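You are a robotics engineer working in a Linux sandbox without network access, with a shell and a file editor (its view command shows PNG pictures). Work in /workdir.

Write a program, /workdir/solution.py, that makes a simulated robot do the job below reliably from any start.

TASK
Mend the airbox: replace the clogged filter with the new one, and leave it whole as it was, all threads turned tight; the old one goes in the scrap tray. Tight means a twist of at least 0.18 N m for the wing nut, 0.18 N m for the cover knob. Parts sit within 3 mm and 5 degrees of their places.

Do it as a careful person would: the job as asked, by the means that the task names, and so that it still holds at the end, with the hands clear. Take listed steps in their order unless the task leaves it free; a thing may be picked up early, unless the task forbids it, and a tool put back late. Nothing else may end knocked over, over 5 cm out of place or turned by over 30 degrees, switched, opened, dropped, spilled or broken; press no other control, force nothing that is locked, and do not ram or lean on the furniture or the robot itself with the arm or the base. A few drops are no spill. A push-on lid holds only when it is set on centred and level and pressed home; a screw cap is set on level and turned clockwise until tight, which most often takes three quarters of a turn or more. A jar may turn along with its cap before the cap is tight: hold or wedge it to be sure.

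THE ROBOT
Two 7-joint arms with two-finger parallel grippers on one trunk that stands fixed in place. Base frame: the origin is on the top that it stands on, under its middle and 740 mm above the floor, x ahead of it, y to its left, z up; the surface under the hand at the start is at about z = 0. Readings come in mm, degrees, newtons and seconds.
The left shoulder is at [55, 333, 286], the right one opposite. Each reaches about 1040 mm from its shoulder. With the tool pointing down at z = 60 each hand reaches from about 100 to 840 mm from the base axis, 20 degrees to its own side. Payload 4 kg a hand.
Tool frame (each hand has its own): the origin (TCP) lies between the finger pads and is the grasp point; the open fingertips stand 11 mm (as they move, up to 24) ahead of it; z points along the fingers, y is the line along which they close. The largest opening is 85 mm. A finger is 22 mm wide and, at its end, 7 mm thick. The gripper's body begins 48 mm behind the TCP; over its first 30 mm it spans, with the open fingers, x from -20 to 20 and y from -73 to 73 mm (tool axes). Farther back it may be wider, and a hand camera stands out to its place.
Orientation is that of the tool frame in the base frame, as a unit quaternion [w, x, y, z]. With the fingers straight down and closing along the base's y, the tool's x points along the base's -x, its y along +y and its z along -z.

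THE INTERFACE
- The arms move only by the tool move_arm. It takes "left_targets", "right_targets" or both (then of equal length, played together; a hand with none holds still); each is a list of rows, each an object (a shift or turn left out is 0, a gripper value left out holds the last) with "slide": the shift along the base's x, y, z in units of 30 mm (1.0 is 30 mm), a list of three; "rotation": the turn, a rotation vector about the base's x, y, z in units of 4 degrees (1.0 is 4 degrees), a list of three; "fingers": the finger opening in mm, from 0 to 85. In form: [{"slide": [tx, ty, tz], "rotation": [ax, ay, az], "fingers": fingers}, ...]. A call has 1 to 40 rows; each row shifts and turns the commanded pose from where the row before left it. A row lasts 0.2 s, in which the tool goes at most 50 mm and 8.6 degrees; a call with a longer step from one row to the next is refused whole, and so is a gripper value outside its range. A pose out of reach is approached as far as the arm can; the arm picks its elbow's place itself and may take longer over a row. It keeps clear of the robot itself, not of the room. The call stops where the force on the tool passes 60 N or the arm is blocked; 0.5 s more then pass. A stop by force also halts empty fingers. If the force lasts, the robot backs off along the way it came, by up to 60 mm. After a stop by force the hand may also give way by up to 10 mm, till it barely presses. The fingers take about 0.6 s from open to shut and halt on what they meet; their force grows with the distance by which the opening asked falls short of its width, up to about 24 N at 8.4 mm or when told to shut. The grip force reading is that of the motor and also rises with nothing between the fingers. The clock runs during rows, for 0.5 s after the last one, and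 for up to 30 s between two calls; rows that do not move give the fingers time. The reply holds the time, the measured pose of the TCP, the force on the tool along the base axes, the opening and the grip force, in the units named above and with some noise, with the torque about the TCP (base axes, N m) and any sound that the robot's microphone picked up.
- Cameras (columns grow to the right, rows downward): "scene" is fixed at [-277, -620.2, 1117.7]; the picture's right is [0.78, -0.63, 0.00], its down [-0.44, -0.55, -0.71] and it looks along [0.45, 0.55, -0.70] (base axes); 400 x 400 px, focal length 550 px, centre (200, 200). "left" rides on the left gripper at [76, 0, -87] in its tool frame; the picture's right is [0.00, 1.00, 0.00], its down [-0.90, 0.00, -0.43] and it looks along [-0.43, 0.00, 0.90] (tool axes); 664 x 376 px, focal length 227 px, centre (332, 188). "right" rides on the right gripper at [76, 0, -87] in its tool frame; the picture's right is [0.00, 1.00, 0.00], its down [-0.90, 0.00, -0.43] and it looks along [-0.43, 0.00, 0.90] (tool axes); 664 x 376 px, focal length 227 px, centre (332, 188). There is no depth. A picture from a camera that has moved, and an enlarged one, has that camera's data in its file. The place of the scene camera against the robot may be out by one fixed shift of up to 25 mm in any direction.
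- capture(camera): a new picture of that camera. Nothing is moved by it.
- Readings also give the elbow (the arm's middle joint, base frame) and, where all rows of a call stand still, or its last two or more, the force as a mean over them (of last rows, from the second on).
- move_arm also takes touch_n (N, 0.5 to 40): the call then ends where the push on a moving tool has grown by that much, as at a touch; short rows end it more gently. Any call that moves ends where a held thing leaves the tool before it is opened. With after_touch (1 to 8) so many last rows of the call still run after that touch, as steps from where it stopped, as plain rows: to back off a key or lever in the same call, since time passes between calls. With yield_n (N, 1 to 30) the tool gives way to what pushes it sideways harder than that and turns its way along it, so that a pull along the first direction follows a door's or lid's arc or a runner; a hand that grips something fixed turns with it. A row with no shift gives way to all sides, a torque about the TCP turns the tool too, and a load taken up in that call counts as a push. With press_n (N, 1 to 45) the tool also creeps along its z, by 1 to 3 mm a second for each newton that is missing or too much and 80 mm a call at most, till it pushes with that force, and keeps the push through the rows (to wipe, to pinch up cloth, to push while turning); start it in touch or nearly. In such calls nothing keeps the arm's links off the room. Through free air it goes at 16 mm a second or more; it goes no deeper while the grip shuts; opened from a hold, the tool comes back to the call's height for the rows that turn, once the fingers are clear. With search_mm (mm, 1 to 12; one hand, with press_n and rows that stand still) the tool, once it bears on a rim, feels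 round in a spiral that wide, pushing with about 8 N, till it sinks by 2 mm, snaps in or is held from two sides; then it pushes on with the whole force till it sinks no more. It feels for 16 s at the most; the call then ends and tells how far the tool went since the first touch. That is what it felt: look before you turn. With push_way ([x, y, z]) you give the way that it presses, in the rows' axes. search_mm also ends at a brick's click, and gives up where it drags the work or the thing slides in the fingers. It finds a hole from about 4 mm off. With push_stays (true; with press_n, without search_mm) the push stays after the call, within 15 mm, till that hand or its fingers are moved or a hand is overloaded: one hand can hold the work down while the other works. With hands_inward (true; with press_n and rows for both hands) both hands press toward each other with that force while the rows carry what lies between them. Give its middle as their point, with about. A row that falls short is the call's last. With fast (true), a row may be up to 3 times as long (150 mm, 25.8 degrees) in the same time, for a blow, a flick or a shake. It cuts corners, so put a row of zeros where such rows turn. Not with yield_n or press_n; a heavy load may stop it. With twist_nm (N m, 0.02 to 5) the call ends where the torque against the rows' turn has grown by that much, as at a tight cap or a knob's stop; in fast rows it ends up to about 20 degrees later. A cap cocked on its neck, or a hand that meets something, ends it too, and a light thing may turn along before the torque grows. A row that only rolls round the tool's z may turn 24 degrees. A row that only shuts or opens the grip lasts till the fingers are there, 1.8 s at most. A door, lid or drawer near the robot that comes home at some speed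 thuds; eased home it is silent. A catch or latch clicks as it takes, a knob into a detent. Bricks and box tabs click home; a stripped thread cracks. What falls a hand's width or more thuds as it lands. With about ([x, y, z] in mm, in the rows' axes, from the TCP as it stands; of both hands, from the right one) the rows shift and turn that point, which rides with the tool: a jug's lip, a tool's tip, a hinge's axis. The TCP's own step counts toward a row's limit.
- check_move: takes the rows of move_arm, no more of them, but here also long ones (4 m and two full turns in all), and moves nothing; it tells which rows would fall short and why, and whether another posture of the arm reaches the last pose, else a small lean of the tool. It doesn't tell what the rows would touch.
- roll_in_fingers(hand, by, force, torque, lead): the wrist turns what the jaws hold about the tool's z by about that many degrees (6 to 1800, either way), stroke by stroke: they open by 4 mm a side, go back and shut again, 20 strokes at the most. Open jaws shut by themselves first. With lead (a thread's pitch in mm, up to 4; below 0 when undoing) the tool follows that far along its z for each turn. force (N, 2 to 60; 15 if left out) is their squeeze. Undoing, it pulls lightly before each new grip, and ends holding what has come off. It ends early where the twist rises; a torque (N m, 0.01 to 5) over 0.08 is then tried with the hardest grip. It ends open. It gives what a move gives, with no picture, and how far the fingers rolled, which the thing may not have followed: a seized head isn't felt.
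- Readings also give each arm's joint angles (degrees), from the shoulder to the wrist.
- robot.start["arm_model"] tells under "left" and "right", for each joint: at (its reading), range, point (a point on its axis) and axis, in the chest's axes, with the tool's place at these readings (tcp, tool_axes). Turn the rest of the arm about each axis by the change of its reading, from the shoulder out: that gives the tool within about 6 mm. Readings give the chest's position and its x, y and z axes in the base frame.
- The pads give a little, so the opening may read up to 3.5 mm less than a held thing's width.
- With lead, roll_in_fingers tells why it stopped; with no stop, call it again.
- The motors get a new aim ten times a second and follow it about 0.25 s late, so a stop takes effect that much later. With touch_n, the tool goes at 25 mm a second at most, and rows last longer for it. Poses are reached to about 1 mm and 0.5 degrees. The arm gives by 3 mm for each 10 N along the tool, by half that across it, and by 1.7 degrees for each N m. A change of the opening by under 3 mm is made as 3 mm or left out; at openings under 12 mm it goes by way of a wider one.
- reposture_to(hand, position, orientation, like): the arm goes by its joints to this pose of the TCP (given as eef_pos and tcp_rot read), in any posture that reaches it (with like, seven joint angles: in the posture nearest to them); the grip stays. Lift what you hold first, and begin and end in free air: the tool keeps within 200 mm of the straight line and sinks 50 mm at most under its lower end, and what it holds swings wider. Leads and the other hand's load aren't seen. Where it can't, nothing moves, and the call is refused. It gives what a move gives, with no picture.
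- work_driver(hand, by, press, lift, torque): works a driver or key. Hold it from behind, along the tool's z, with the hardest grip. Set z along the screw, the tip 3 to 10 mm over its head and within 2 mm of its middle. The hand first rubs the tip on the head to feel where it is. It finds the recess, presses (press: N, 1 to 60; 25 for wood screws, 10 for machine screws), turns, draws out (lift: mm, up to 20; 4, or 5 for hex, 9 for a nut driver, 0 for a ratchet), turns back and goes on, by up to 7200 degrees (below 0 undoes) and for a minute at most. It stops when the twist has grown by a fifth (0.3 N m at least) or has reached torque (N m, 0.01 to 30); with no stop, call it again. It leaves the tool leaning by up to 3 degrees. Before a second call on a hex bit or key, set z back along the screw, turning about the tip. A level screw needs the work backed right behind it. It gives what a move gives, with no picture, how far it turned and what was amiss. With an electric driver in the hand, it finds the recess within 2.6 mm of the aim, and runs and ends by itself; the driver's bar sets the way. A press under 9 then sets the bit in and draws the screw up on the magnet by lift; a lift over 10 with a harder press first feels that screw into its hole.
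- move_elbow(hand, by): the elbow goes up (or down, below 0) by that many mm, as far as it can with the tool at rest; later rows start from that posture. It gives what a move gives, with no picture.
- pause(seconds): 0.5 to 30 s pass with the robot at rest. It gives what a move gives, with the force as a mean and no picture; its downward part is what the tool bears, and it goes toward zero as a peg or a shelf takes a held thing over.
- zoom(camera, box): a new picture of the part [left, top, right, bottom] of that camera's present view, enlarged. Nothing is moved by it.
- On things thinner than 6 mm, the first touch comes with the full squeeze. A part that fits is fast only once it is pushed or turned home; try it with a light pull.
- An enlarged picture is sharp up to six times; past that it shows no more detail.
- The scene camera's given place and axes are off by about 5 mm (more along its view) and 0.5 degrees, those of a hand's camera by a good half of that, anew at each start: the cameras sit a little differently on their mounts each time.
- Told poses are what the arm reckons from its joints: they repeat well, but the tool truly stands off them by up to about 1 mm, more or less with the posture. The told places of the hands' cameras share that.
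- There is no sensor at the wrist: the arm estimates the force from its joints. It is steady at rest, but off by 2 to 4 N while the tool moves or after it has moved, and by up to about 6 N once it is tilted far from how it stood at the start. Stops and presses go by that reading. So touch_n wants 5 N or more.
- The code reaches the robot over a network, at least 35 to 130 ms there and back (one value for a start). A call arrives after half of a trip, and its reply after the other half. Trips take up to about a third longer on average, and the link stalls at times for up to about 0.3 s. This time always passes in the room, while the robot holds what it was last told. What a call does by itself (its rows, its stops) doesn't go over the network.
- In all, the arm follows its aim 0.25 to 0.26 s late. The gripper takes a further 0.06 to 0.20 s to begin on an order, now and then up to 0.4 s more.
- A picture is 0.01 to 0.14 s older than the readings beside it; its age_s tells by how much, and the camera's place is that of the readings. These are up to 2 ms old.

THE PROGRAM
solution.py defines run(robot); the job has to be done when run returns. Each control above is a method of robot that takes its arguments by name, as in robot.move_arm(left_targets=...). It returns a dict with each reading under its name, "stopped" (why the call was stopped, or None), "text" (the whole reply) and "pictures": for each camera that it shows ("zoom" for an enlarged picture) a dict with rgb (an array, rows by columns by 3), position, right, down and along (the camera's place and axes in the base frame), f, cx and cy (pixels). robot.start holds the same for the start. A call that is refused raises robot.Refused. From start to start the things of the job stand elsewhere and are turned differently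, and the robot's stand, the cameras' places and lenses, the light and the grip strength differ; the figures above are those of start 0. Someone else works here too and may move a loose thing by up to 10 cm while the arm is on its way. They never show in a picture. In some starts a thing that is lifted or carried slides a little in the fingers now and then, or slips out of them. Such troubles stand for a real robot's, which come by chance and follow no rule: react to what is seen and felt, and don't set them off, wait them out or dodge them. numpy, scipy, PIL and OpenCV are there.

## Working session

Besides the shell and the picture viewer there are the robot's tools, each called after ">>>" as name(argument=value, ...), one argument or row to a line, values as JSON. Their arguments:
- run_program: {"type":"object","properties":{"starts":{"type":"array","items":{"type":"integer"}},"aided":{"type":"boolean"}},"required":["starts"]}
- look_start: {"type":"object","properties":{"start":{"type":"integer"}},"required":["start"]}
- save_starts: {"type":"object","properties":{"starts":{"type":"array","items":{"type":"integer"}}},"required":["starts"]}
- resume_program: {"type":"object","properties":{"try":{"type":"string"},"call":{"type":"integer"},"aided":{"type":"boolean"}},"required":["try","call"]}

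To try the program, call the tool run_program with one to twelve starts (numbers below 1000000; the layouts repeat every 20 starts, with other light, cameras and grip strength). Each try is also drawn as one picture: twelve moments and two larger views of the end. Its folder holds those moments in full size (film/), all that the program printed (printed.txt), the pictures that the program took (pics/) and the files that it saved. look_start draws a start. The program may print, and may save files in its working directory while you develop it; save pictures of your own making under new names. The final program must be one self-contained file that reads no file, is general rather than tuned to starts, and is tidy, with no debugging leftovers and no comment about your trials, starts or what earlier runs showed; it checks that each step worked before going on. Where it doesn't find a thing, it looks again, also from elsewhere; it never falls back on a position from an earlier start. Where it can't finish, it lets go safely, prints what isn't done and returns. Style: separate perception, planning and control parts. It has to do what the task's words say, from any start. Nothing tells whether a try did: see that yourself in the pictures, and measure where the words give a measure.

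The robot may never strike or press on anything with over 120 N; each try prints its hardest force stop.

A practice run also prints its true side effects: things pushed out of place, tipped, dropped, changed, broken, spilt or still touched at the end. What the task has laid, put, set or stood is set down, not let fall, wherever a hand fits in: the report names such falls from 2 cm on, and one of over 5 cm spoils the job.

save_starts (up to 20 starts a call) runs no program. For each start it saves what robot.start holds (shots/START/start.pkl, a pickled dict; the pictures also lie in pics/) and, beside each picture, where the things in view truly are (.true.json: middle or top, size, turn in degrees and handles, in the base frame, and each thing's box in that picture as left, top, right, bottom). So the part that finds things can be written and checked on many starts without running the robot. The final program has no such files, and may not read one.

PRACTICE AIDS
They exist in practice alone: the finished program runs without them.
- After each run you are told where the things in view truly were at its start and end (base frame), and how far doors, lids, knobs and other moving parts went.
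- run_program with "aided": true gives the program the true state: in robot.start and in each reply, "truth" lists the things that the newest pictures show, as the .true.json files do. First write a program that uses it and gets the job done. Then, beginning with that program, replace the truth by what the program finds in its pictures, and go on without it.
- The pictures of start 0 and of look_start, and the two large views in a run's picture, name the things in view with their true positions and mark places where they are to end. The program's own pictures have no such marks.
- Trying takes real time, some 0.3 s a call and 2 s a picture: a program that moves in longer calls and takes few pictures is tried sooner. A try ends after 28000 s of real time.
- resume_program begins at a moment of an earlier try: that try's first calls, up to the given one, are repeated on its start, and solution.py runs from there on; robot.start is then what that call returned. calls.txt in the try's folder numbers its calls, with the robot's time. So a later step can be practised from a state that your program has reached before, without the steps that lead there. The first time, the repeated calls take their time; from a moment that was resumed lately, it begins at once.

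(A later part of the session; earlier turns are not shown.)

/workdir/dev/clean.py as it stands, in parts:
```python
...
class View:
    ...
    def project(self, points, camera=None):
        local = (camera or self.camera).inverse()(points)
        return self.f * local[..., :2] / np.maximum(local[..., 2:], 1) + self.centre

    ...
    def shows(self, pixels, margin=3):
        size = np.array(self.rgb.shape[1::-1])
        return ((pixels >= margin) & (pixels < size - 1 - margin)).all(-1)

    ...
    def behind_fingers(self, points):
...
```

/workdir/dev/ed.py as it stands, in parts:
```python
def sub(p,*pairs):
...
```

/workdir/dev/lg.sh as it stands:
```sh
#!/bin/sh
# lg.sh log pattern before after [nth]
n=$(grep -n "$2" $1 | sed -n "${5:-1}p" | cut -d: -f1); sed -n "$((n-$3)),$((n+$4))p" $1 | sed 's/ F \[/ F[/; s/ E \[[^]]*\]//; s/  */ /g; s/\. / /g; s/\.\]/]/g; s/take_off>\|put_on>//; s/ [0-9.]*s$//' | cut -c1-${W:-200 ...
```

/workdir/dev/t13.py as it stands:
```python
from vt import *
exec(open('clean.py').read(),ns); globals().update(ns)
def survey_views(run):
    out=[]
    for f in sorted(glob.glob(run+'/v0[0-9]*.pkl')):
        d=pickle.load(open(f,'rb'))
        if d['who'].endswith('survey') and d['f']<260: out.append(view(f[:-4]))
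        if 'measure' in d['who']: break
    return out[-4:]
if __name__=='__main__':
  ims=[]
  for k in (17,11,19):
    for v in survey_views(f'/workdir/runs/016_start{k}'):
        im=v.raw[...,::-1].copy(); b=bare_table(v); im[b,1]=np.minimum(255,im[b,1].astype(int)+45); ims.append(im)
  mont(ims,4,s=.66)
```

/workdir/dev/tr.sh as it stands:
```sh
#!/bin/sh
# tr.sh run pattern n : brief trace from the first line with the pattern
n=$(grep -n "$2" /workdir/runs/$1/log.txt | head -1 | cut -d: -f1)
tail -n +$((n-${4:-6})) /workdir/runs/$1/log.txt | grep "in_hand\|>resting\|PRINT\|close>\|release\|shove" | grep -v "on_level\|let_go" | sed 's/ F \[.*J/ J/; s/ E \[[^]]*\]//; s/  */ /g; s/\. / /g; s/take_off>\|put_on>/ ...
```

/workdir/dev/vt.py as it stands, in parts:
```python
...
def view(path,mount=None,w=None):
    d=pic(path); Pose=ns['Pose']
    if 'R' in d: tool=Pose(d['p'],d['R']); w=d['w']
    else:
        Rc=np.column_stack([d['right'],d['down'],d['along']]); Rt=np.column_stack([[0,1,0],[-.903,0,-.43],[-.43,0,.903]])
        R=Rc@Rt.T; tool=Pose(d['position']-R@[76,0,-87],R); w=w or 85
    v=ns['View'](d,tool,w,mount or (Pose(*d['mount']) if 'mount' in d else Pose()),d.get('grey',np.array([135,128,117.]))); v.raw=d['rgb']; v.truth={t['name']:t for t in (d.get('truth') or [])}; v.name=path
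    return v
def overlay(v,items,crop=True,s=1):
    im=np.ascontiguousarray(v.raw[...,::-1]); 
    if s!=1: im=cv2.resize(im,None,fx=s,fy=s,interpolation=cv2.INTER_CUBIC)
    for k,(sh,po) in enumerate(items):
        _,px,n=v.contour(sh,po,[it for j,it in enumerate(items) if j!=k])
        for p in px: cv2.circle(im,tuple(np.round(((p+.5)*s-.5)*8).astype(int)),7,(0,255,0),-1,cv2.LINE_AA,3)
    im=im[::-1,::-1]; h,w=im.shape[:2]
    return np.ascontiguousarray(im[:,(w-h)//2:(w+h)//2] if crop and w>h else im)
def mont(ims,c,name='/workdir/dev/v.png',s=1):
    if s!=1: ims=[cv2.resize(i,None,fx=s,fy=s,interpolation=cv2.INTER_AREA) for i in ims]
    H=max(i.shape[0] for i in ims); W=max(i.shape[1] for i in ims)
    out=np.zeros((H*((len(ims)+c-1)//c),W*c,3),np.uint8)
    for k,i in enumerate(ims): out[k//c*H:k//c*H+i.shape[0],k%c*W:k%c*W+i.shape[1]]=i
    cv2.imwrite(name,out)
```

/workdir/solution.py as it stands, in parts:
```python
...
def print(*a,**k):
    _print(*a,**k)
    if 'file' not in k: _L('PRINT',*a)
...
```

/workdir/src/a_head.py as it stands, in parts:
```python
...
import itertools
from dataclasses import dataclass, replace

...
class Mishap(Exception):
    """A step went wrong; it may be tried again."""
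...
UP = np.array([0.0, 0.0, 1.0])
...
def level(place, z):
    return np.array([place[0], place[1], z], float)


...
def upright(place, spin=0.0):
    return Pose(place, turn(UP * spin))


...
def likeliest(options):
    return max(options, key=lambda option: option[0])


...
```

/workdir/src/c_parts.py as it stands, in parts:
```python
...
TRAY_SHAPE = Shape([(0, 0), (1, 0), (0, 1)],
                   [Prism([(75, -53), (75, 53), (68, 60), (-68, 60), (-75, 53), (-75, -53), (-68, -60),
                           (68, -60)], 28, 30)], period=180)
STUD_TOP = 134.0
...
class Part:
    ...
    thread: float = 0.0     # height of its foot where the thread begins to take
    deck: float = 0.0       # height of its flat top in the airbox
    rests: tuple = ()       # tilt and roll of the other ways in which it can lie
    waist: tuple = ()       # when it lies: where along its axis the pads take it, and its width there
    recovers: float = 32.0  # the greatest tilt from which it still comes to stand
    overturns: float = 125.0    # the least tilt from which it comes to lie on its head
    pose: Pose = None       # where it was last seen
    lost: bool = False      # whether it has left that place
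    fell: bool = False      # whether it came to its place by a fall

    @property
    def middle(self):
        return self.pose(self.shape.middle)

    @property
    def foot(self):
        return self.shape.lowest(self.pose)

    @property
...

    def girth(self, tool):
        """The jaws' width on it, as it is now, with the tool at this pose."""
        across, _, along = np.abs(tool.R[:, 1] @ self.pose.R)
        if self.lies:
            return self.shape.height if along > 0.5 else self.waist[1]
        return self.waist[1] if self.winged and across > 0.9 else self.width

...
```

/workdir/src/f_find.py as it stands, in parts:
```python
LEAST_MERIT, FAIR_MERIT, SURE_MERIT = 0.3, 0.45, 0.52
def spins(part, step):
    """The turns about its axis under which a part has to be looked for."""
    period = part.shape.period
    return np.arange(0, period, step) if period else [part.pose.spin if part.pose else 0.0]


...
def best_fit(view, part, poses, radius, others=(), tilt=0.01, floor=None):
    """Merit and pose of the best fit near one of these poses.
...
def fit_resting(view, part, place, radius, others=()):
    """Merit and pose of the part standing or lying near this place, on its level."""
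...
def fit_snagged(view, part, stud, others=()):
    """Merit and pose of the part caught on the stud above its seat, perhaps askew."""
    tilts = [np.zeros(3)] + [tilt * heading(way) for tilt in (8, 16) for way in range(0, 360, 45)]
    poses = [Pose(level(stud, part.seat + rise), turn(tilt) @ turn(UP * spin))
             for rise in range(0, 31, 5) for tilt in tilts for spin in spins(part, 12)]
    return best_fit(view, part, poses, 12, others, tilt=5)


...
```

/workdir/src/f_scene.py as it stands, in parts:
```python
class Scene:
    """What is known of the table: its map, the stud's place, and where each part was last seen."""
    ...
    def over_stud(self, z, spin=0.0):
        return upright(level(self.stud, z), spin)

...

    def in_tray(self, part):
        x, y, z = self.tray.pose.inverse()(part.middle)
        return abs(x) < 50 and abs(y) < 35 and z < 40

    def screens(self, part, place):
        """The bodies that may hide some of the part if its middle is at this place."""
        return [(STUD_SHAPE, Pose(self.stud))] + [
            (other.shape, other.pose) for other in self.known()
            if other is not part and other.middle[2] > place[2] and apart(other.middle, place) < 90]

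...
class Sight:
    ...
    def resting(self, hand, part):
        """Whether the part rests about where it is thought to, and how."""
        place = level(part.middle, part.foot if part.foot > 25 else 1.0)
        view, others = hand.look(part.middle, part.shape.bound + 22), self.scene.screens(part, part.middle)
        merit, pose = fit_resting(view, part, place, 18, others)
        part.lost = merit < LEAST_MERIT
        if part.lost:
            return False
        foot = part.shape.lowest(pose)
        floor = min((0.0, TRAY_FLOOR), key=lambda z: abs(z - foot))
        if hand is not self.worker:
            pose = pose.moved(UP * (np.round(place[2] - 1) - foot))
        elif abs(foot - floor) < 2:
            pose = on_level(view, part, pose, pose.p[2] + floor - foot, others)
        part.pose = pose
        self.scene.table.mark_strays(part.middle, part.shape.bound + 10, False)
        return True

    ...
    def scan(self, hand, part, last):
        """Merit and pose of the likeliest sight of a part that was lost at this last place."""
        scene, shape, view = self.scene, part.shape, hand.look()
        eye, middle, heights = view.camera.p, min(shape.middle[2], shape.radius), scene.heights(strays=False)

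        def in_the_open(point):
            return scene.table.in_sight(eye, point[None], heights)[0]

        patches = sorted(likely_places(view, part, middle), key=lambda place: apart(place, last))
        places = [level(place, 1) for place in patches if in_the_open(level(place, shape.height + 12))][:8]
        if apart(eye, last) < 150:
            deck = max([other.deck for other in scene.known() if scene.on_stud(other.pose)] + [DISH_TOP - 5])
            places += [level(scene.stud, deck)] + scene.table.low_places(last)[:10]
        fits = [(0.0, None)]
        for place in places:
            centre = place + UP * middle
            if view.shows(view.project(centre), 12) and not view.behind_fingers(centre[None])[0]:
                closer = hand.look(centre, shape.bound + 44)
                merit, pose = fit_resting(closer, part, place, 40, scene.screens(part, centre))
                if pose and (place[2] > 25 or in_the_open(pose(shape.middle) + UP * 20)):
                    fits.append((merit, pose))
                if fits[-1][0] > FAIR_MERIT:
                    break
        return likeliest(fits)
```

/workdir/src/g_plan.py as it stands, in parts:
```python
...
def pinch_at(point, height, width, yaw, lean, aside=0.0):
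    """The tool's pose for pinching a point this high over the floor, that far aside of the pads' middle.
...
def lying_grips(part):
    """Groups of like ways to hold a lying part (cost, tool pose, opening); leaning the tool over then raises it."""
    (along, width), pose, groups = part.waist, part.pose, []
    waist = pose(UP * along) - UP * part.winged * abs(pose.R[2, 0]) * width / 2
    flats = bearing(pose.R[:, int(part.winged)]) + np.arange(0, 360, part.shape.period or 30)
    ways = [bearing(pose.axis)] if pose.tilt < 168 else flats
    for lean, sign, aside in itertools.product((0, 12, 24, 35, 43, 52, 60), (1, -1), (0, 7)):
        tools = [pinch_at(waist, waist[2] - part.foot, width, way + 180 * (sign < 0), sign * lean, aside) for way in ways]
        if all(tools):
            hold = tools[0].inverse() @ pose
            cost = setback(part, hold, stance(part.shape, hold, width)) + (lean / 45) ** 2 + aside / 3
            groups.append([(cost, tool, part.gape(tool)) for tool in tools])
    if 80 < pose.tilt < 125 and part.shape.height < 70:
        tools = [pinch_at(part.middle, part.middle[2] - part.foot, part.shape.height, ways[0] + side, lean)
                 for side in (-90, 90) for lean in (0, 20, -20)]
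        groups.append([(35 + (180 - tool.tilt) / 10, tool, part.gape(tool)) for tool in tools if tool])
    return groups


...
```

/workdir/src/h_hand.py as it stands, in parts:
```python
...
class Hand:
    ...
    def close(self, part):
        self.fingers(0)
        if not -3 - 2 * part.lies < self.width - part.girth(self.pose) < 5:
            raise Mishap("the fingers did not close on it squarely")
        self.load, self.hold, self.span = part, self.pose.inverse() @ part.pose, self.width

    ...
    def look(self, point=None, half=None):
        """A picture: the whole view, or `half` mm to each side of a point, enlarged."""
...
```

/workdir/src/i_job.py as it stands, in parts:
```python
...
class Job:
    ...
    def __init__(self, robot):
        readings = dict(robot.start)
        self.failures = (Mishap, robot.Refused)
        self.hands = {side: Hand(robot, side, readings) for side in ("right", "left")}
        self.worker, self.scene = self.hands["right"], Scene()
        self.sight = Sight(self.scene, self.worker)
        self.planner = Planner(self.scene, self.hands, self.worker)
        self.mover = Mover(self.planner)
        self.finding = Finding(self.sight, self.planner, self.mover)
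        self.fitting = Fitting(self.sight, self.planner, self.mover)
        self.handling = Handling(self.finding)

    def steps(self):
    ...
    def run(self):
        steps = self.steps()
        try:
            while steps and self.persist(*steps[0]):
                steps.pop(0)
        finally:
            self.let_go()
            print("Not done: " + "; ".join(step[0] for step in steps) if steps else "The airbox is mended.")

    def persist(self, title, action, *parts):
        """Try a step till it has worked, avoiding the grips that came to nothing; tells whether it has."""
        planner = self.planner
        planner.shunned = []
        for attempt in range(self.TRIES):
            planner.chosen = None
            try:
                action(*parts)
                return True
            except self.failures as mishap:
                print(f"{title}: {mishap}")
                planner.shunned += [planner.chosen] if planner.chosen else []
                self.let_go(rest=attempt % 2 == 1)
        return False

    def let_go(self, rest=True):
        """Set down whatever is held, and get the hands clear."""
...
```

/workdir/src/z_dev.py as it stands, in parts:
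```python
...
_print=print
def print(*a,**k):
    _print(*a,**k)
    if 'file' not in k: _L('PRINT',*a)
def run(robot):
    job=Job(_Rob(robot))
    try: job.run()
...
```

```bash
cd /workdir; wc -l src/*; tail -5 solution.py; cd dev; cat > unused.py <<'E'
import ast,re,builtins
s=open('/workdir/dev/clean.py').read(); t=ast.parse(s)
defs=set()
for n in ast.walk(t):
    if isinstance(n,(ast.FunctionDef,ast.ClassDef)): defs.add(n.name)
    if isinstance(n,ast.Name) and isinstance(n.ctx,ast.Store): defs.add(n.id)
    if isinstance(n,ast.Attribute) and isinstance(n.ctx,ast.Store): defs.add(n.attr)
    if isinstance(n,ast.arg): defs.add(n.arg)
    if isinstance(n,ast.alias): defs.add(n.asname or n.name)
    if isinstance(n,ast.ExceptHandler) and n.name: defs.add(n.name)
loads={n.id for n in ast.walk(t) if isinstance(n,ast.Name) and isinstance(n.ctx,ast.Load)}
attrs={n.attr for n in ast.walk(t) if isinstance(n,ast.Attribute) and isinstance(n.ctx,ast.Load)}
print('unused',sorted(d for d in defs if d not in loads|attrs and not d.startswith('_')))
print('undefined',sorted(loads-defs-set(dir(builtins))))
# members reached through known objects
cls={c.name:c for c in t.body if isinstance(c,ast.ClassDef)}
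def members(c):
    m={n.name for n in c.body if isinstance(n,ast.FunctionDef)}|{n.attr for n in ast.walk(c) if isinstance(n,ast.Attribute) and isinstance(n.ctx,ast.Store) and getattr(n.value,'id','')=='self'}
    m|={x.id for n in c.body if isinstance(n,(ast.Assign,ast.AnnAssign)) for x in ast.walk(n) if isinstance(x,ast.Name) and isinstance(x.ctx,ast.Store)}
    for b in c.bases: m|=members(cls[b.id]) if b.id in cls else set()
    return m
own=dict(scene='Scene',sight='Sight',planner='Planner',mover='Mover',finding='Finding',fitting='Fitting',handling='Handling',hand='Hand',worker='Hand',table='TableMap',terrain='Terrain',part='Part',load='Part',shape='Shape',reach='Reach',view='View')
for top in t.body:
    for n in ast.walk(top):
        if isinstance(n,ast.Attribute):
            o=getattr(n.value,'id',getattr(n.value,'attr',None)); k=top.name if o=='self' else own.get(o)
            if k and n.attr not in members(cls[k]): print('??',n.lineno,o,n.attr)
# unused locals
for f in ast.walk(t):
    if isinstance(f,ast.FunctionDef):
        st={n.id for n in ast.walk(f) if isinstance(n,ast.Name) and isinstance(n.ctx,ast.Store)}|{a.arg for a in f.args.args}
        ld={n.id for n in ast.walk(f) if isinstance(n,ast.Name) and isinstance(n.ctx,ast.Load)}
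        if st-ld-{'_','self'}: print('local',f.name,st-ld-{'_','self'})
        free=ld-st-{x.id for n in t.body if isinstance(n,ast.Assign) for x in ast.walk(n) if isinstance(x,ast.Name) and isinstance(x.ctx,ast.Store)}-{n.name for n in t.body if isinstance(n,(ast.FunctionDef,ast.ClassDef))}-set(dir(builtins))-{'np','cv2','ndimage','Rotation','itertools','functools','replace','dataclass','mishap','options'}-{a.arg for n in ast.walk(f) if isinstance(n,ast.arguments) for a in n.args+([n.vararg] if n.vararg else [])}
        if free: print('free',f.name,free)
E
python3 unused.py
```

```text
   132 src/a_head.py
   108 src/b_shape.py
   123 src/c_parts.py
    96 src/d_view.py
    84 src/e_fit.py
   257 src/f_find.py
   192 src/f_scene.py
   282 src/g_plan.py
   126 src/g_planner.py
   193 src/h_hand.py
    46 src/h_mover.py
   440 src/i_job.py
    64 src/z_dev.py
    20 src/zz_chaos.txt
    28 src/zz_drops.txt
     9 src/zz_elbow.txt
  2200 total
def run(robot):
    job=Job(_Rob(robot))
    try: job.run()
    finally:
        if job.scene.table: np.save('heights.npy',job.scene.table.heights)
unused []
undefined []
free refine {'arrange'}
free calibrate {'unpack', 'arrange'}
free arrange {'others', 'mounts', 'pose', 'shape', 'views'}
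free unpack {'knob', 'cover', 'spin', 'guess'}
free arrange {'knob', 'cover', 'unpack', 'views'}
free outline_airbox {'box'}
free heights {'strays'}
free scan {'in_the_open'}
free box {'y'}
free in_the_open {'heights', 'scene', 'eye'}
```

```bash
cd /workdir/dev; cat > e42.py <<'E'
from ed import sub
sub('g_plan.py',('''        tools = [pinch_at(waist, waist[2] - part.foot, width, way + 180 * (sign < 0), sign * lean, aside) for way in ways]
''','''        tools = [pinch_at(waist, waist[2] - part.foot, width, way + 180 * (sign < 0), sign * lean, aside)
                 for way in ways]
'''))
sub('i_job.py',
('        self.failures = (Mishap, robot.Refused)\n',''),
(('        try:\n            while steps','    def persist'),'''        while steps and self.persist(*steps[0]):
            steps.pop(0)
        self.let_go()
        print("Not done: " + "; ".join(step[0] for step in steps) if steps else "The airbox is mended.")

'''),
('''            except self.failures as mishap:
                print(f"{title}''','''            except Exception as mishap:     # a refused call or a fit that breaks down is a mishap, too
                print(f"{title}'''),
('except self.failures as mishap:','except Exception as mishap:'))
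sub('z_dev.py',('''    _print(*a,**k)
''','''    _print(*a,**k)
    import sys; e=sys.exc_info()[1]
    if e is not None and 'file' not in k and type(e).__name__ not in('Mishap','Refused'): _print(''.join(traceback.format_exception(e)[-3:]))
'''))
E
python3 e42.py && ./build.sh dev zz_chaos.txt && python3 unused.py | head -3
```

```text
2077 /workdir/dev/clean.py
unused []
undefined []
free refine {'arrange'}
```

>>> run_program(
  starts=[60,61,62,63,64,65,67,68,69,70,77,79],
  aided=true,
)

```text
start 60: the program ran to its end; ended at 1259 s after 773 calls; force stops 0; side effects: none; picture: runs/030_start60/film.png
truly, at the start (base frame, mm): new filter middle [425.0, 236.0, 25.0], turned -55.0 degrees; airbox cover middle [250.0, 150.0, 80.0], turned -90.0 degrees; cover knob middle [250.0, 150.0, 136.0], turned -90.0 degrees; scrap tray top [370.0, -230.0, 4.0], turned -90.0 degrees; ball bearing middle [290.0, -90.0, 7.0], turned -85.0 degrees; scrap tray middle [370.0, -230.0, 15.0], turned -90.0 degrees
truly, at the end (base frame, mm): new filter middle [250.0, 150.0, 61.0], turned -14.0 degrees; filter retainer middle [250.0, 150.0, 92.0], turned -169.0 degrees; airbox cover middle [250.0, 149.0, 80.0], turned -90.0 degrees; wing nut middle [250.0, 150.0, 107.0], turned -46.0 degrees; cover knob middle [250.0, 150.0, 136.0], turned -130.0 degrees; clogged filter middle [368.0, -231.0, 29.0], turned -161.0 degrees; scrap tray top [370.0, -230.0, 4.0], turned -90.0 degrees; scrap tray middle [370.0, -230.0, 15.0], turned -90.0 degrees
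take off the cover: chaos
take off the wing nut: it slipped out of the fingers
take off the retainer: it slipped out of the fingers
put on the new filter: it slipped out of the fingers
put on the retainer: it slipped out of the fingers
put on the wing nut: it slipped out of the fingers
The wing nut holds 0.78 N m.
The cover knob holds 0.86 N m.
The airbox is mended.

start 61: the program ran to its end; ended at 1323 s after 785 calls; force stops 0; side effects: none; picture: runs/030_start61/film.png
truly, at the start (base frame, mm): new filter middle [165.0, 319.0, 25.0], turned -180.0 degrees; airbox cover middle [150.0, 50.0, 80.0], turned -90.0 degrees; cover knob middle [150.0, 50.0, 136.0], turned -90.0 degrees; scrap tray top [270.0, -330.0, 4.0], turned -90.0 degrees; leaflet middle [476.0, 17.0, 133.0], turned -107.0 degrees; ball bearing middle [190.0, -190.0, 7.0], turned -85.0 degrees
truly, at the end (base frame, mm): new filter middle [150.0, 50.0, 61.0], turned -147.0 degrees; filter retainer middle [150.0, 51.0, 92.0], turned -90.0 degrees; airbox cover middle [150.0, 50.0, 80.0], turned -91.0 degrees; wing nut middle [150.0, 50.0, 107.0], turned 141.0 degrees; cover knob middle [150.0, 50.0, 136.0], turned -67.0 degrees; clogged filter middle [270.0, -330.0, 29.0], turned 120.0 degrees; scrap tray top [270.0, -330.0, 4.0], turned -90.0 degrees; oil bottle middle [570.0, -430.0, 102.0], turned -80.0 degrees; scrap tray middle [270.0, -330.0, 15.0], turned -90.0 degrees
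take off the cover knob: chaos
take off the cover: chaos
put on the wing nut: it slipped out of the fingers
put on the wing nut: it slipped out of the fingers
put on the wing nut: it slipped out of the fingers
The wing nut holds 0.81 N m.
The cover knob holds 0.69 N m.
The airbox is mended.

start 62: the program ran to its end; ended at 1236 s after 750 calls; force stops 0; side effects: none; picture: runs/030_start62/film.png
truly, at the start (base frame, mm): new filter middle [306.0, -39.0, 25.0], turned -51.0 degrees; airbox cover middle [200.0, -50.0, 80.0], turned -90.0 degrees; cover knob middle [200.0, -50.0, 136.0], turned -90.0 degrees; scrap tray top [320.0, -430.0, 4.0], turned -90.0 degrees; leaflet middle [545.0, 149.0, 133.0], turned -79.0 degrees; ball bearing middle [240.0, -290.0, 7.0], turned -85.0 degrees; scrap tray middle [320.0, -430.0, 15.0], turned -90.0 degrees
truly, at the end (base frame, mm): new filter middle [200.0, -50.0, 61.0], turned -47.0 degrees; airbox cover middle [200.0, -50.0, 80.0], turned -91.0 degrees; cover knob middle [200.0, -50.0, 136.0], turned -119.0 degrees; clogged filter middle [319.0, -426.0, 29.0], turned 69.0 degrees; scrap tray top [320.0, -430.0, 4.0], turned -90.0 degrees; scrap tray middle [320.0, -430.0, 15.0], turned -90.0 degrees; ball bearing middle [240.0, -290.0, 7.0], turned -85.0 degrees
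take off the cover: chaos
take off the wing nut: it slipped out of the fingers
put the clogged filter in the scrap tray: it slipped out of the fingers
The wing nut holds 0.72 N m.
put on the cover knob: chaos
The cover knob holds 0.62 N m.
The airbox is mended.

start 63: the program ran to its end; ended at 1123 s after 682 calls; force stops 0; side effects: none; picture: runs/030_start63/film.png
truly, at the start (base frame, mm): new filter middle [320.0, 273.0, 25.0], turned 65.0 degrees; airbox cover middle [200.0, 100.0, 80.0], turned -90.0 degrees; cover knob middle [200.0, 100.0, 136.0], turned -90.0 degrees; scrap tray top [320.0, -280.0, 4.0], turned -90.0 degrees; spray can middle [640.0, 600.0, 98.0], turned -100.0 degrees; leaflet middle [557.0, 80.0, 133.0], turned -94.0 degrees; ball bearing middle [240.0, -140.0, 7.0], turned -85.0 degrees
truly, at the end (base frame, mm): new filter middle [201.0, 100.0, 61.0], turned 63.0 degrees; airbox cover middle [201.0, 101.0, 80.0], turned -85.0 degrees; cover knob middle [200.0, 100.0, 136.0], turned -128.0 degrees; clogged filter middle [320.0, -283.0, 29.0], turned 150.0 degrees; scrap tray top [320.0, -280.0, 4.0], turned -90.0 degrees; scrap tray middle [320.0, -280.0, 15.0], turned -90.0 degrees; oil bottle middle [620.0, -380.0, 102.0], turned -80.0 degrees
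take off the cover: chaos
take off the retainer: it slipped out of the fingers
The wing nut holds 0.62 N m.
put on the cover: it slipped out of the fingers
put on the cover: it slipped out of the fingers
The cover knob holds 0.43 N m.
The airbox is mended.

start 64: the program ran to its end; ended at 1083 s after 673 calls; force stops 0; side effects: none; picture: runs/030_start64/film.png
truly, at the start (base frame, mm): new filter middle [331.0, 351.0, 25.0], turned -113.0 degrees; airbox cover middle [200.0, 150.0, 80.0], turned -90.0 degrees; cover knob middle [200.0, 150.0, 136.0], turned -90.0 degrees; scrap tray top [320.0, -230.0, 4.0], turned -90.0 degrees; leaflet middle [577.0, 367.0, 133.0], turned -86.0 degrees; spray can middle [640.0, 650.0, 98.0], turned -100.0 degrees; ball bearing middle [240.0, -90.0, 7.0], turned -85.0 degrees
truly, at the end (base frame, mm): new filter middle [200.0, 150.0, 61.0], turned -68.0 degrees; airbox cover middle [200.0, 151.0, 80.0], turned -90.0 degrees; cover knob middle [200.0, 150.0, 136.0], turned -112.0 degrees; clogged filter middle [324.0, -230.0, 29.0], turned -176.0 degrees; scrap tray top [320.0, -230.0, 4.0], turned -90.0 degrees; oil bottle middle [620.0, -330.0, 102.0], turned -80.0 degrees; scrap tray middle [320.0, -230.0, 15.0], turned -90.0 degrees
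take off the cover knob: chaos
put the clogged filter in the scrap tray: it slipped out of the fingers
The wing nut holds 0.76 N m.
The cover knob holds 0.41 N m.
The airbox is mended.

start 65: the program ran to its end; ended at 1365 s after 765 calls; force stops 0; side effects: none; picture: runs/030_start65/film.png
truly, at the start (base frame, mm): new filter middle [243.0, 462.0, 25.0], turned 7.0 degrees; airbox cover middle [250.0, 150.0, 80.0], turned -90.0 degrees; cover knob middle [250.0, 150.0, 136.0], turned -90.0 degrees; scrap tray top [370.0, -230.0, 4.0], turned -90.0 degrees; leaflet middle [516.0, 349.0, 133.0], turned -100.0 degrees; ball bearing middle [290.0, -90.0, 7.0], turned -85.0 degrees
truly, at the end (base frame, mm): airbox cover middle [250.0, 150.0, 80.0], turned -90.0 degrees; cover knob middle [250.0, 150.0, 136.0], turned 86.0 degrees; clogged filter middle [369.0, -233.0, 29.0], turned 120.0 degrees; scrap tray top [370.0, -230.0, 4.0], turned -90.0 degrees; scrap tray middle [370.0, -230.0, 15.0], turned -90.0 degrees
take off the cover knob: it slipped out of the fingers
put the clogged filter in the scrap tray: the tray is not where it was
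The wing nut holds 0.71 N m.
The cover knob holds 0.61 N m.
The airbox is mended.

start 67: the program ran to its end; ended at 1118 s after 672 calls; force stops 0; side effects: none; picture: runs/030_start67/film.png
truly, at the start (base frame, mm): new filter middle [258.0, 256.0, 25.0], turned 24.0 degrees; airbox cover middle [200.0, -50.0, 80.0], turned -90.0 degrees; cover knob middle [200.0, -50.0, 136.0], turned -90.0 degrees; scrap tray top [320.0, -430.0, 4.0], turned -90.0 degrees; leaflet middle [544.0, 134.0, 133.0], turned -78.0 degrees; oil bottle middle [620.0, -530.0, 102.0], turned -80.0 degrees; scrap tray middle [320.0, -430.0, 15.0], turned -90.0 degrees; ball bearing middle [240.0, -290.0, 7.0], turned -85.0 degrees
truly, at the end (base frame, mm): new filter middle [201.0, -50.0, 61.0], turned 27.0 degrees; airbox cover middle [200.0, -49.0, 80.0], turned -90.0 degrees; cover knob middle [200.0, -50.0, 136.0], turned -128.0 degrees; clogged filter middle [319.0, -431.0, 29.0], turned 150.0 degrees; scrap tray top [320.0, -430.0, 4.0], turned -90.0 degrees; scrap tray middle [320.0, -430.0, 15.0], turned -90.0 degrees; ball bearing middle [240.0, -290.0, 7.0], turned -85.0 degrees
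take off the wing nut: it slipped out of the fingers
take off the wing nut: it slipped out of the fingers
take off the wing nut: it slipped out of the fingers
take off the wing nut: it slipped out of the fingers
The wing nut holds 0.77 N m.
The cover knob holds 0.83 N m.
The airbox is mended.

start 68: the program ran to its end; ended at 1237 s after 749 calls; force stops 0; side effects: none; picture: runs/030_start68/film.png
truly, at the start (base frame, mm): new filter middle [221.0, 322.0, 25.0], turned 12.0 degrees; airbox cover middle [200.0, -50.0, 80.0], turned -90.0 degrees; cover knob middle [200.0, -50.0, 136.0], turned -90.0 degrees; scrap tray top [320.0, -430.0, 4.0], turned -90.0 degrees; leaflet middle [507.0, 62.0, 133.0], turned -70.0 degrees; ball bearing middle [240.0, -290.0, 7.0], turned -85.0 degrees; scrap tray middle [320.0, -430.0, 15.0], turned -90.0 degrees
truly, at the end (base frame, mm): new filter middle [200.0, -50.0, 61.0], turned 45.0 degrees; airbox cover middle [201.0, -50.0, 80.0], turned -77.0 degrees; cover knob middle [200.0, -50.0, 136.0], turned -124.0 degrees; clogged filter middle [318.0, -430.0, 29.0], turned 150.0 degrees; scrap tray top [320.0, -430.0, 4.0], turned -90.0 degrees; scrap tray middle [320.0, -430.0, 15.0], turned -90.0 degrees; ball bearing middle [240.0, -290.0, 7.0], turned -85.0 degrees
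take off the cover: chaos
take off the wing nut: it slipped out of the fingers
The wing nut holds 0.70 N m.
put on the cover: it slipped out of the fingers
put on the cover knob: it slipped out of the fingers
The cover knob holds 0.48 N m.
The airbox is mended.

start 69: the program ran to its end; ended at 1335 s after 772 calls; force stops 0; side effects: none; picture: runs/030_start69/film.png
truly, at the start (base frame, mm): new filter middle [224.0, 262.0, 25.0], turned -89.0 degrees; airbox cover middle [200.0, 0.0, 80.0], turned -90.0 degrees; cover knob middle [200.0, 0.0, 136.0], turned -90.0 degrees; scrap tray top [320.0, -380.0, 4.0], turned -90.0 degrees; leaflet middle [491.0, 137.0, 133.0], turned -95.0 degrees; oil bottle middle [620.0, -480.0, 102.0], turned -80.0 degrees; scrap tray middle [320.0, -380.0, 15.0], turned -90.0 degrees; ball bearing middle [240.0, -240.0, 7.0], turned -85.0 degrees
truly, at the end (base frame, mm): new filter middle [200.0, 1.0, 61.0], turned -7.0 degrees; airbox cover middle [200.0, 0.0, 80.0], turned -96.0 degrees; cover knob middle [200.0, 0.0, 136.0], turned -77.0 degrees; clogged filter middle [320.0, -376.0, 29.0], turned -22.0 degrees; scrap tray top [320.0, -380.0, 4.0], turned -90.0 degrees; scrap tray middle [320.0, -380.0, 15.0], turned -90.0 degrees; ball bearing middle [240.0, -240.0, 7.0], turned -85.0 degrees
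take off the wing nut: it slipped out of the fingers
take off the retainer: it slipped out of the fingers
put the clogged filter in the scrap tray: it slipped out of the fingers
put the clogged filter in the scrap tray: it slipped out of the fingers
put on the new filter: chaos
put on the retainer: it slipped out of the fingers
put on the wing nut: it slipped out of the fingers
The wing nut holds 0.64 N m.
The cover knob holds 0.68 N m.
The airbox is mended.

start 70: the program ran to its end; ended at 1419 s after 866 calls; force stops 0; side effects: none; picture: runs/030_start70/film.png
truly, at the start (base frame, mm): new filter middle [216.0, 438.0, 25.0], turned -107.0 degrees; airbox cover middle [150.0, 50.0, 80.0], turned -90.0 degrees; cover knob middle [150.0, 50.0, 136.0], turned -90.0 degrees; scrap tray top [270.0, -330.0, 4.0], turned -90.0 degrees; leaflet middle [500.0, 180.0, 133.0], turned -89.0 degrees; spray can middle [590.0, 550.0, 98.0], turned -100.0 degrees
truly, at the end (base frame, mm): new filter middle [150.0, 50.0, 61.0], turned 166.0 degrees; filter retainer middle [150.0, 50.0, 92.0], turned -90.0 degrees; airbox cover middle [150.0, 50.0, 80.0], turned -96.0 degrees; wing nut middle [150.0, 50.0, 107.0], turned 149.0 degrees; cover knob middle [150.0, 50.0, 136.0], turned 103.0 degrees; clogged filter middle [268.0, -331.0, 29.0], turned 120.0 degrees; scrap tray top [270.0, -330.0, 4.0], turned -90.0 degrees; oil bottle middle [570.0, -430.0, 102.0], turned -80.0 degrees; scrap tray middle [270.0, -330.0, 15.0], turned -90.0 degrees
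put the clogged filter in the scrap tray: it slipped out of the fingers
put on the new filter: it slipped out of the fingers
The wing nut holds 0.48 N m.
put on the cover: it slipped out of the fingers
put on the cover knob: it slipped out of the fingers
The cover knob holds 0.39 N m.
The airbox is mended.

start 77: the program ran to its end; ended at 660 s after 372 calls; force stops 0; side effects: none; picture: runs/030_start77/film.png
truly, at the start (base frame, mm): new filter middle [491.0, 378.0, 25.0], turned -119.0 degrees; airbox cover middle [283.0, 212.0, 80.0], turned -135.0 degrees; cover knob middle [283.0, 212.0, 136.0], turned -135.0 degrees; leaflet middle [496.0, 39.0, 133.0], turned -151.0 degrees; scrap tray middle [99.0, -141.0, 15.0], turned -135.0 degrees
truly, at the end (base frame, mm): new filter middle [491.0, 378.0, 25.0], turned -119.0 degrees; filter retainer middle [259.0, 139.0, 11.0], turned -157.0 degrees; airbox cover middle [220.0, -49.0, 44.0], turned -135.0 degrees; wing nut middle [400.0, 170.0, 10.0], turned -73.0 degrees; cover knob middle [179.0, 109.0, 12.0], turned 166.0 degrees; clogged filter middle [283.0, 212.0, 61.0], turned -135.0 degrees; scrap tray top [99.0, -141.0, 4.0], turned -135.0 degrees; oil bottle middle [240.0, -424.0, 102.0], turned -125.0 degrees
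take off the retainer: it slipped out of the fingers
take off the retainer: the fingers did not close on it squarely
take off the retainer: the fingers did not close on it squarely
take off the retainer: the fingers did not close on it squarely
take off the retainer: the fingers did not close on it squarely
take off the retainer: the fingers did not close on it squarely
Not done: take off the retainer; put the clogged filter in the scrap tray; put on the new filter; put on the retainer; put on the wing nut; put on the cover; put on the cover knob; see that the clogged filter is still in the tray

start 79: the program ran to its end; ended at 1208 s after 717 calls; force stops 0; side effects: none; picture: runs/030_start79/film.png
truly, at the start (base frame, mm): new filter middle [328.0, 445.0, 25.0], turned 108.0 degrees; airbox cover middle [200.0, 100.0, 80.0], turned -90.0 degrees; cover knob middle [200.0, 100.0, 136.0], turned -90.0 degrees; scrap tray top [320.0, -280.0, 4.0], turned -90.0 degrees; leaflet middle [459.0, 162.0, 133.0], turned -74.0 degrees; ball bearing middle [240.0, -140.0, 7.0], turned -85.0 degrees; scrap tray middle [320.0, -280.0, 15.0], turned -90.0 degrees
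truly, at the end (base frame, mm): new filter middle [200.0, 100.0, 61.0], turned -142.0 degrees; airbox cover middle [200.0, 100.0, 80.0], turned -89.0 degrees; cover knob middle [200.0, 100.0, 136.0], turned -119.0 degrees; clogged filter middle [319.0, -282.0, 29.0], turned 150.0 degrees; scrap tray top [320.0, -280.0, 4.0], turned -90.0 degrees; scrap tray middle [320.0, -280.0, 15.0], turned -90.0 degrees; oil bottle middle [620.0, -380.0, 102.0], turned -80.0 degrees
put on the new filter: it slipped out of the fingers
The wing nut holds 0.68 N m.
put on the cover: chaos
The cover knob holds 0.56 N m.
The airbox is mended.
```

```bash
cd /workdir/dev; W=190 ./tr.sh 030_start77 "PRINT take off the retainer" 14; W=170 ./lg.sh ../runs/030_start77/log.txt "PRINT take off the retainer: the fingers" 6 0; echo; W=220 ./lg.sh ../runs/030_start65/log.txt "PRINT put the clogged" 3 0; grep -n "in_hand.*new filter" ../runs/030_start65/log.txt | tail -1 | cut -c1-200
```

```text
PRINT take off the retainer: it slipped out of the fingers
 v054  resting retainer met 0.64 [276.22 216 95.56] tilt 179.6 spin -82 T [259, 139, 11] [5, 16] -157 0
#282 t471 l pick_up>grasp>_close>CLOSE [278.5 202.6 113 ] yaw 68 w 7.6 J [ 57 35 -14 125 40 64 9.] 
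PRINT take off the retainer: the fingers did not close on it squarely
 v056  resting retainer met 0.61 [274.91 215.16 95.67] tilt 179.6 spin 55 T [259, 139, 11] [5, 16] -157 0
#302 t515 l pick_up>grasp>_close>CLOSE [284.8 217.8 112.3] yaw 68 w 7.2 J [-43 50 -27 125 -29 54 155.] 
PRINT take off the retainer: the fingers did not close on it squarely
 v058  resting retainer met 0.62 [275.56 216.64 95.72] tilt 179.6 spin -102 T [259, 139, 11] [5, 16] -157 0
#322 t557 l pick_up>grasp>_close>CLOSE [278.2 206.4 112.5] yaw -125 w 7.2 J [ 79 46 -1 126 44 66 -175.] 
PRINT take off the retainer: the fingers did not close on it squarely
 v060  resting retainer met 0.61 [275.03 215.62 95.91] tilt 179.8 spin 74 T [259, 139, 11] [5, 16] -157 0
#342 t601 l pick_up>grasp>_close>CLOSE [288.8 219.4 113.7] yaw -133 w 7.6 J [-30 41 -32 120 -13 55 -37.] 
PRINT take off the retainer: the fingers did not close on it squarely
 v062  resting retainer met 0.62 [275.6 216.17 95.64] tilt 179.6 spin -144 T [259, 139, 11] [5, 16] -157 0
#277 t460 r pick_up>take>carry_aside>grasp>travel>rest>fly>swing [360.1, -330.4, 419.0] J [4.8, -2.2, 4.9, 88.1, 0.1, 93.8, 0.1] like [ 1 -2 0 88 0 94 -1] 
#278 t463 l pick_up>take>carry_aside>grasp>travel>cross 11 [273.8 298.9 225 ] yaw 98 w 74.5 F[ 0.8 0.1 -1.5] Mz 0.01 J [ -8 -6 -14 129 -2 58 77] 
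#279 t466 l pick_up>take>carry_aside>grasp>travel>cross 10 [273 204.5 154.1] yaw 68 w 74.5 F[1.2 1.1 1.3] Mz 0.12 J [ 56 29 -16 123 37 70 14] 
#280 t467 l pick_up>take>carry_aside>grasp>move 1 [272.8 204.8 154 ] yaw 68 w 74.5 F[1.3 1 1.2] Mz 0.13 J [ 56 29 -16 123 36 70 15] 
#281 t470 l pick_up>take>carry_aside>grasp>feel_down>rise 11 [272.3 205.1 113.2] yaw 68 w 74.5 F[1.2 1.2 0.1] Mz 0.15 J [ 57 35 -14 125 40 64 9] 
#282 t471 l pick_up>take>carry_aside>grasp>_close>close>fingers 3 [278.5 202.6 113 ] yaw 68 w 7.6 F[17.2 -1.8 -1.1] Mz 0.03 J [ 57 35 -14 125 40 64 9] 
PRINT take off the retainer: the fingers did not close on it squarely

#310 t568 r scrap>put_in_tray>travel>cross 9 [ 373 -232.4 194.6] yaw -90 w 58.1 F[ 0.4 -1.4 0.2] Mz -0.05 J [ 64 23 37 111 10 62 57] 
#311 t569 r scrap>put_in_tray>travel>move 4 [ 372.3 -232.2 124.1] yaw -90 w 58.1 F[ 1.6 -1.8 0.8] Mz -0.15 J [ 61 31 35 116 6 50 57] 
 v068 recognise scrap>put_in_tray>tray_shift scrap tray met [0.17, 0.3, 0.26] NONE T [370.0, -230.0, 15.0] [0.0, 30.0] -90.0 0
PRINT put the clogged filter in the scrap tray: the tray is not where it was
444:   v089 on_level put_on>slip_on>in_hand new filter met [0.45] [248.88 149.73  36.61] tilt 0.2 spin -21 col 0.85 T [251.0, 149.0, 62.0] [36.0, 87.0] -13.0 1 0.0s
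```

```bash
cd /workdir/dev; grep -h "recognise.*scrap tray met" ../runs/0{26,29,30}_*/log.txt | sed 's/.*met \[\([^]]*\)\].*/\1/' | awk -F', ' '{m=$1; if($2>m)m=$2; if($3>m)m=$3; printf "%s ",m}'; echo; python3 - <<'E'
from t13 import *
v=view('/workdir/runs/030_start65/v068'); w=view('/workdir/runs/030_start77/v054')
mont([overlay(v,[(TRAY_SHAPE,upright((370,-230,0),90))],crop=False),w.raw[::-1,::-1,::-1]],2)
E
```

```text
0.51 0.48 0.57 0.42 0.71 0.55 0.51 0.54 0.41 0.58 0.49 0.61 0.5 0.5 0.63 0.57 0.49 0.56 0.52 0.44 0.57 0.44 0.63 0.65 0.5 0.4 0.73 0.64 0.43 0.3 0.67 0.51 0.45 0.71 0.73 0.4 0.67 
```

View /workdir/dev/v.png

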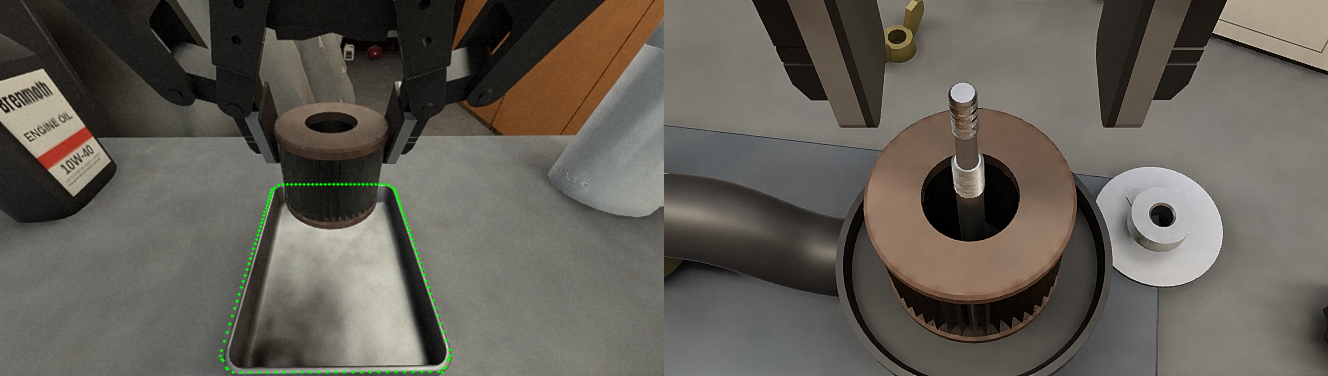

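```bash
cd /workdir/dev; python3 - <<'E'
import re,glob,numpy as np,collections
D=collections.defaultdict(list)
for f in glob.glob('../runs/02[7-9]_*/log.txt')+glob.glob('../runs/030_*/log.txt'):
    for l in open(f):
        m=re.search(r'(recognise|fit_resting|fit_snagged) (\S+) (.*?) met (\[.*?\]|[\d.]+) \[(.*?)\] tilt ([\d.]+) spin \S+ col ([\d.]+) T \[(.*?)\]',l)
        if not m: continue
        merit=max(eval(m[4])) if m[4][0]=='[' else float(m[4])
        p=np.array(m[5].split(),float); t=np.array(eval(m[8]))
        if merit>0.3: D[m[3],np.hypot(*(p-t)[:2])<14].append((float(m[7]),merit,m[2].split('>')[-1]))
for k in sorted(D):
    a=np.array([x[:2] for x in D[k]]); print(k,len(a),'col',np.percentile(a[:,0],[0,1,5,50,100]).round(2),'merit',np.percentile(a[:,1],[0,5,50,100]).round(2), sorted(D[k])[:3] if k[1] else '')
E
```

```text
('clogged filter', np.True_) 58 col [0.31 0.32 0.36 0.73 0.98] merit [0.39 0.41 0.55 0.7 ] [(0.31, 0.44, 'in_hand'), (0.32, 0.4, 'in_hand'), (0.33, 0.47, 'in_hand')]
('cover', np.False_) 1 col [0.89 0.89 0.89 0.89 0.89] merit [0.61 0.61 0.61 0.61] 
('cover', np.True_) 299 col [0.41 0.67 0.69 0.84 0.99] merit [0.34 0.43 0.61 0.75] [(0.41, 0.44, 'spot'), (0.66, 0.71, 'calibrate'), (0.67, 0.47, 'spot')]
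('cover knob', np.False_) 8 col [0.79 0.79 0.81 1.   1.  ] merit [0.31 0.31 0.36 0.89] 
('cover knob', np.True_) 752 col [0.53 0.63 0.84 0.97 1.  ] merit [0.31 0.5  0.64 0.78] [(0.53, 0.63, 'see_in_hand'), (0.57, 0.53, 'on_stud'), (0.59, 0.58, 'on_stud')]
('new filter', np.False_) 1 col [0.32 0.32 0.32 0.32 0.32] merit [0.38 0.38 0.38 0.38] 
('new filter', np.True_) 152 col [0.34 0.37 0.5  0.84 0.99] merit [0.31 0.43 0.54 0.78] [(0.34, 0.34, 'scan'), (0.36, 0.5, 'spot'), (0.37, 0.32, 'scan')]
('retainer', np.False_) 6 col [0.69 0.69 0.7  0.73 0.85] merit [0.49 0.52 0.62 0.64] 
('retainer', np.True_) 284 col [0.61 0.7  0.93 1.   1.  ] merit [0.46 0.57 0.69 0.84] [(0.61, 0.55, 'in_hand'), (0.69, 0.68, 'in_hand'), (0.7, 0.58, 'in_hand')]
('scrap tray', np.True_) 11 col [0.64 0.64 0.65 0.69 0.74] merit [0.4  0.4  0.64 0.73] [(0.64, 0.43, 'tray_shift'), (0.66, 0.45, 'tray_shift'), (0.66, 0.64, 'tray_shift')]
('wing nut', np.False_) 1 col [0.52 0.52 0.52 0.52 0.52] merit [0.31 0.31 0.31 0.31] 
('wing nut', np.True_) 734 col [0.48 0.54 0.63 0.8  1.  ] merit [0.31 0.52 0.67 0.81] [(0.48, 0.73, 'see_resting'), (0.5, 0.55, 'on_stud'), (0.5, 0.71, 'see_in_hand')]
```

```bash
cd /workdir/dev; cat > e43.py <<'E'
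from ed import sub
sub('a_head.py',('import dataclass, replace','import dataclass, field, replace'))
sub('c_parts.py',
('''    fell: bool = False      # whether it came to its place by a fall
''','''    fell: bool = False      # whether it came to its place by a fall
    misses: list = field(default_factory=list)      # where the fingers shut on it in vain
'''),
('''    def girth(self, tool):''','''    def is_doubtful(self, pose):
        """Whether the fingers have twice shut in vain where this pose puts it."""
        return sum(np.linalg.norm(pose(self.shape.middle) - place) < 12 for place in self.misses) > 1

    def girth(self, tool):'''))
sub('h_hand.py',
('''< 5:
            raise Mishap("the fingers did not''','''< 5:
            part.misses.append(part.middle)
            part.lost = part.is_doubtful(part.pose)
            raise Mishap("the fingers did not'''),
('''        self.load, self.hold, self.span = part,''','''        part.misses.clear()
        self.load, self.hold, self.span = part,'''))
sub('f_scene.py',
('''    def in_tray(self, part):''','''    def is_pierced(self, part, pose):
        """Whether the stud would run through a part that lay at this pose."""
        outline = cv2.convexHull(pose(part.shape.points)[:, :2].astype(np.float32))
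        return pose.tilt > 35 and cv2.pointPolygonTest(outline, self.stud[:2].tolist(), True) > 4

    def in_tray(self, part):'''),
('        part.lost = merit < LEAST_MERIT\n','        part.lost = merit < LEAST_MERIT or self.scene.is_pierced(part, pose)\n'),
(('            if view.shows(view.project(centre), 12)','        return likeliest(fits)'),
'''            if not view.shows(view.project(centre), 12) or view.behind_fingers(centre[None])[0]:
                continue
            closer = hand.look(centre, shape.bound + 44)
            merit, pose = fit_resting(closer, part, place, 40, scene.screens(part, centre))
            if pose and not scene.is_pierced(part, pose) and (place[2] > 25 or in_the_open(pose(shape.middle) + 20 * UP)):
                fits.append((min(merit, FAIR_MERIT) if part.is_doubtful(pose) else merit, pose))
            if fits[-1][0] > FAIR_MERIT:
                break
'''))
sub('f_scene.py',('''            if pose and not scene.is_pierced(part, pose) and (place[2] > 25 or in_the_open(pose(shape.middle) + 20 * UP)):
''','''            seen = pose and (place[2] > 25 or in_the_open(pose(shape.middle) + 20 * UP))
            if seen and not scene.is_pierced(part, pose):
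'''))
E
python3 e43.py && ./build.sh dev zz_chaos.txt && cat > t29.py <<'E'
from t13 import *
import re
names={'clogged filter':'retainer','retainer':'wing nut','cover':'cover knob','new filter':'retainer'}
out={}
for run in sorted(glob.glob('/workdir/runs/030_*')+glob.glob('/workdir/runs/029_*')):
    L=open(run+'/log.txt').read(); stud=[float(x) for x in re.findall(r'array\(\[(.*?)\]\)',L[L.index('CAL'):][:300])[3].split(',')]
    done=set()
    for m in re.finditer(r'v(\d+) recognise \S*inspect>(?:see_)?on_stud (.*?) met \[.*?\] \[',L):
        if m[2] not in names or m[2] in done: continue
        done.add(m[2]); sc=Scene(); sc.stud=level(stud,STUD_TOP); P={p.name:p for p in sc.parts}; part=P[names[m[2]]]; v=view(f'{run}/v{m[1]}')
        hs=np.linspace(part.seat,part.thread,3) if part.pitch else [part.seat]
        poses=[sc.over_stud(z,s) for z in hs for s in spins(part,6)]; o=sc.screens(part,poses[0].p)
        a=best_fit(v,part,poses,4,o); b=fit_snagged(v,part,sc.stud,o)
        out.setdefault((part.name,m[2]),[]).append('%.2f/%.2f'%(a[0],b[0]))
for k in out: print(k,' '.join(out[k]))
E
python3 t29.py
```

```text
2092 /workdir/dev/clean.py
('cover knob', 'cover') 0.05/0.12 0.08/0.12 0.11/0.12 0.05/0.14 0.05/0.19 0.07/0.24 0.09/0.11 0.05/0.09 0.06/0.12 0.05/0.06 0.06/0.11 0.06/0.22 0.05/0.11 0.05/0.10 0.08/0.15 0.07/0.11 0.09/0.12 0.06/0.14 0.05/0.13 0.07/0.11 0.05/0.11 0.05/0.10 0.06/0.11 0.04/0.10
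('wing nut', 'retainer') 0.00/0.01 0.00/0.00 0.00/0.00 0.00/0.00 0.00/0.00 0.00/0.01 0.01/0.01 0.00/0.00 0.00/0.00 0.00/0.00 0.00/0.00 0.00/0.00 0.00/0.00 0.01/0.00 0.00/0.00 0.00/0.00 0.00/0.00 0.00/0.00 0.00/0.01 0.00/0.00 0.00/0.00 0.00/0.00 0.02/0.05 0.00/0.00
('retainer', 'clogged filter') 0.25/0.48 0.25/0.55 0.25/0.48 0.24/0.51 0.29/0.45 0.21/0.43 0.26/0.52 0.23/0.51 0.22/0.47 0.29/0.50 0.26/0.55 0.24/0.50 0.23/0.44 0.23/0.50 0.25/0.49 0.41/0.55 0.29/0.53 0.26/0.49 0.26/0.54 0.27/0.48 0.26/0.47 0.29/0.45 0.28/0.49
('retainer', 'new filter') 0.24/0.54 0.25/0.57 0.26/0.55 0.24/0.55 0.25/0.46 0.20/0.47 0.26/0.56 0.26/0.53 0.23/0.51 0.24/0.53 0.25/0.57 0.24/0.53 0.24/0.49 0.28/0.54 0.25/0.54 0.24/0.58 0.25/0.55 0.21/0.54 0.27/0.57 0.25/0.53 0.22/0.54 0.22/0.51 0.25/0.52
```

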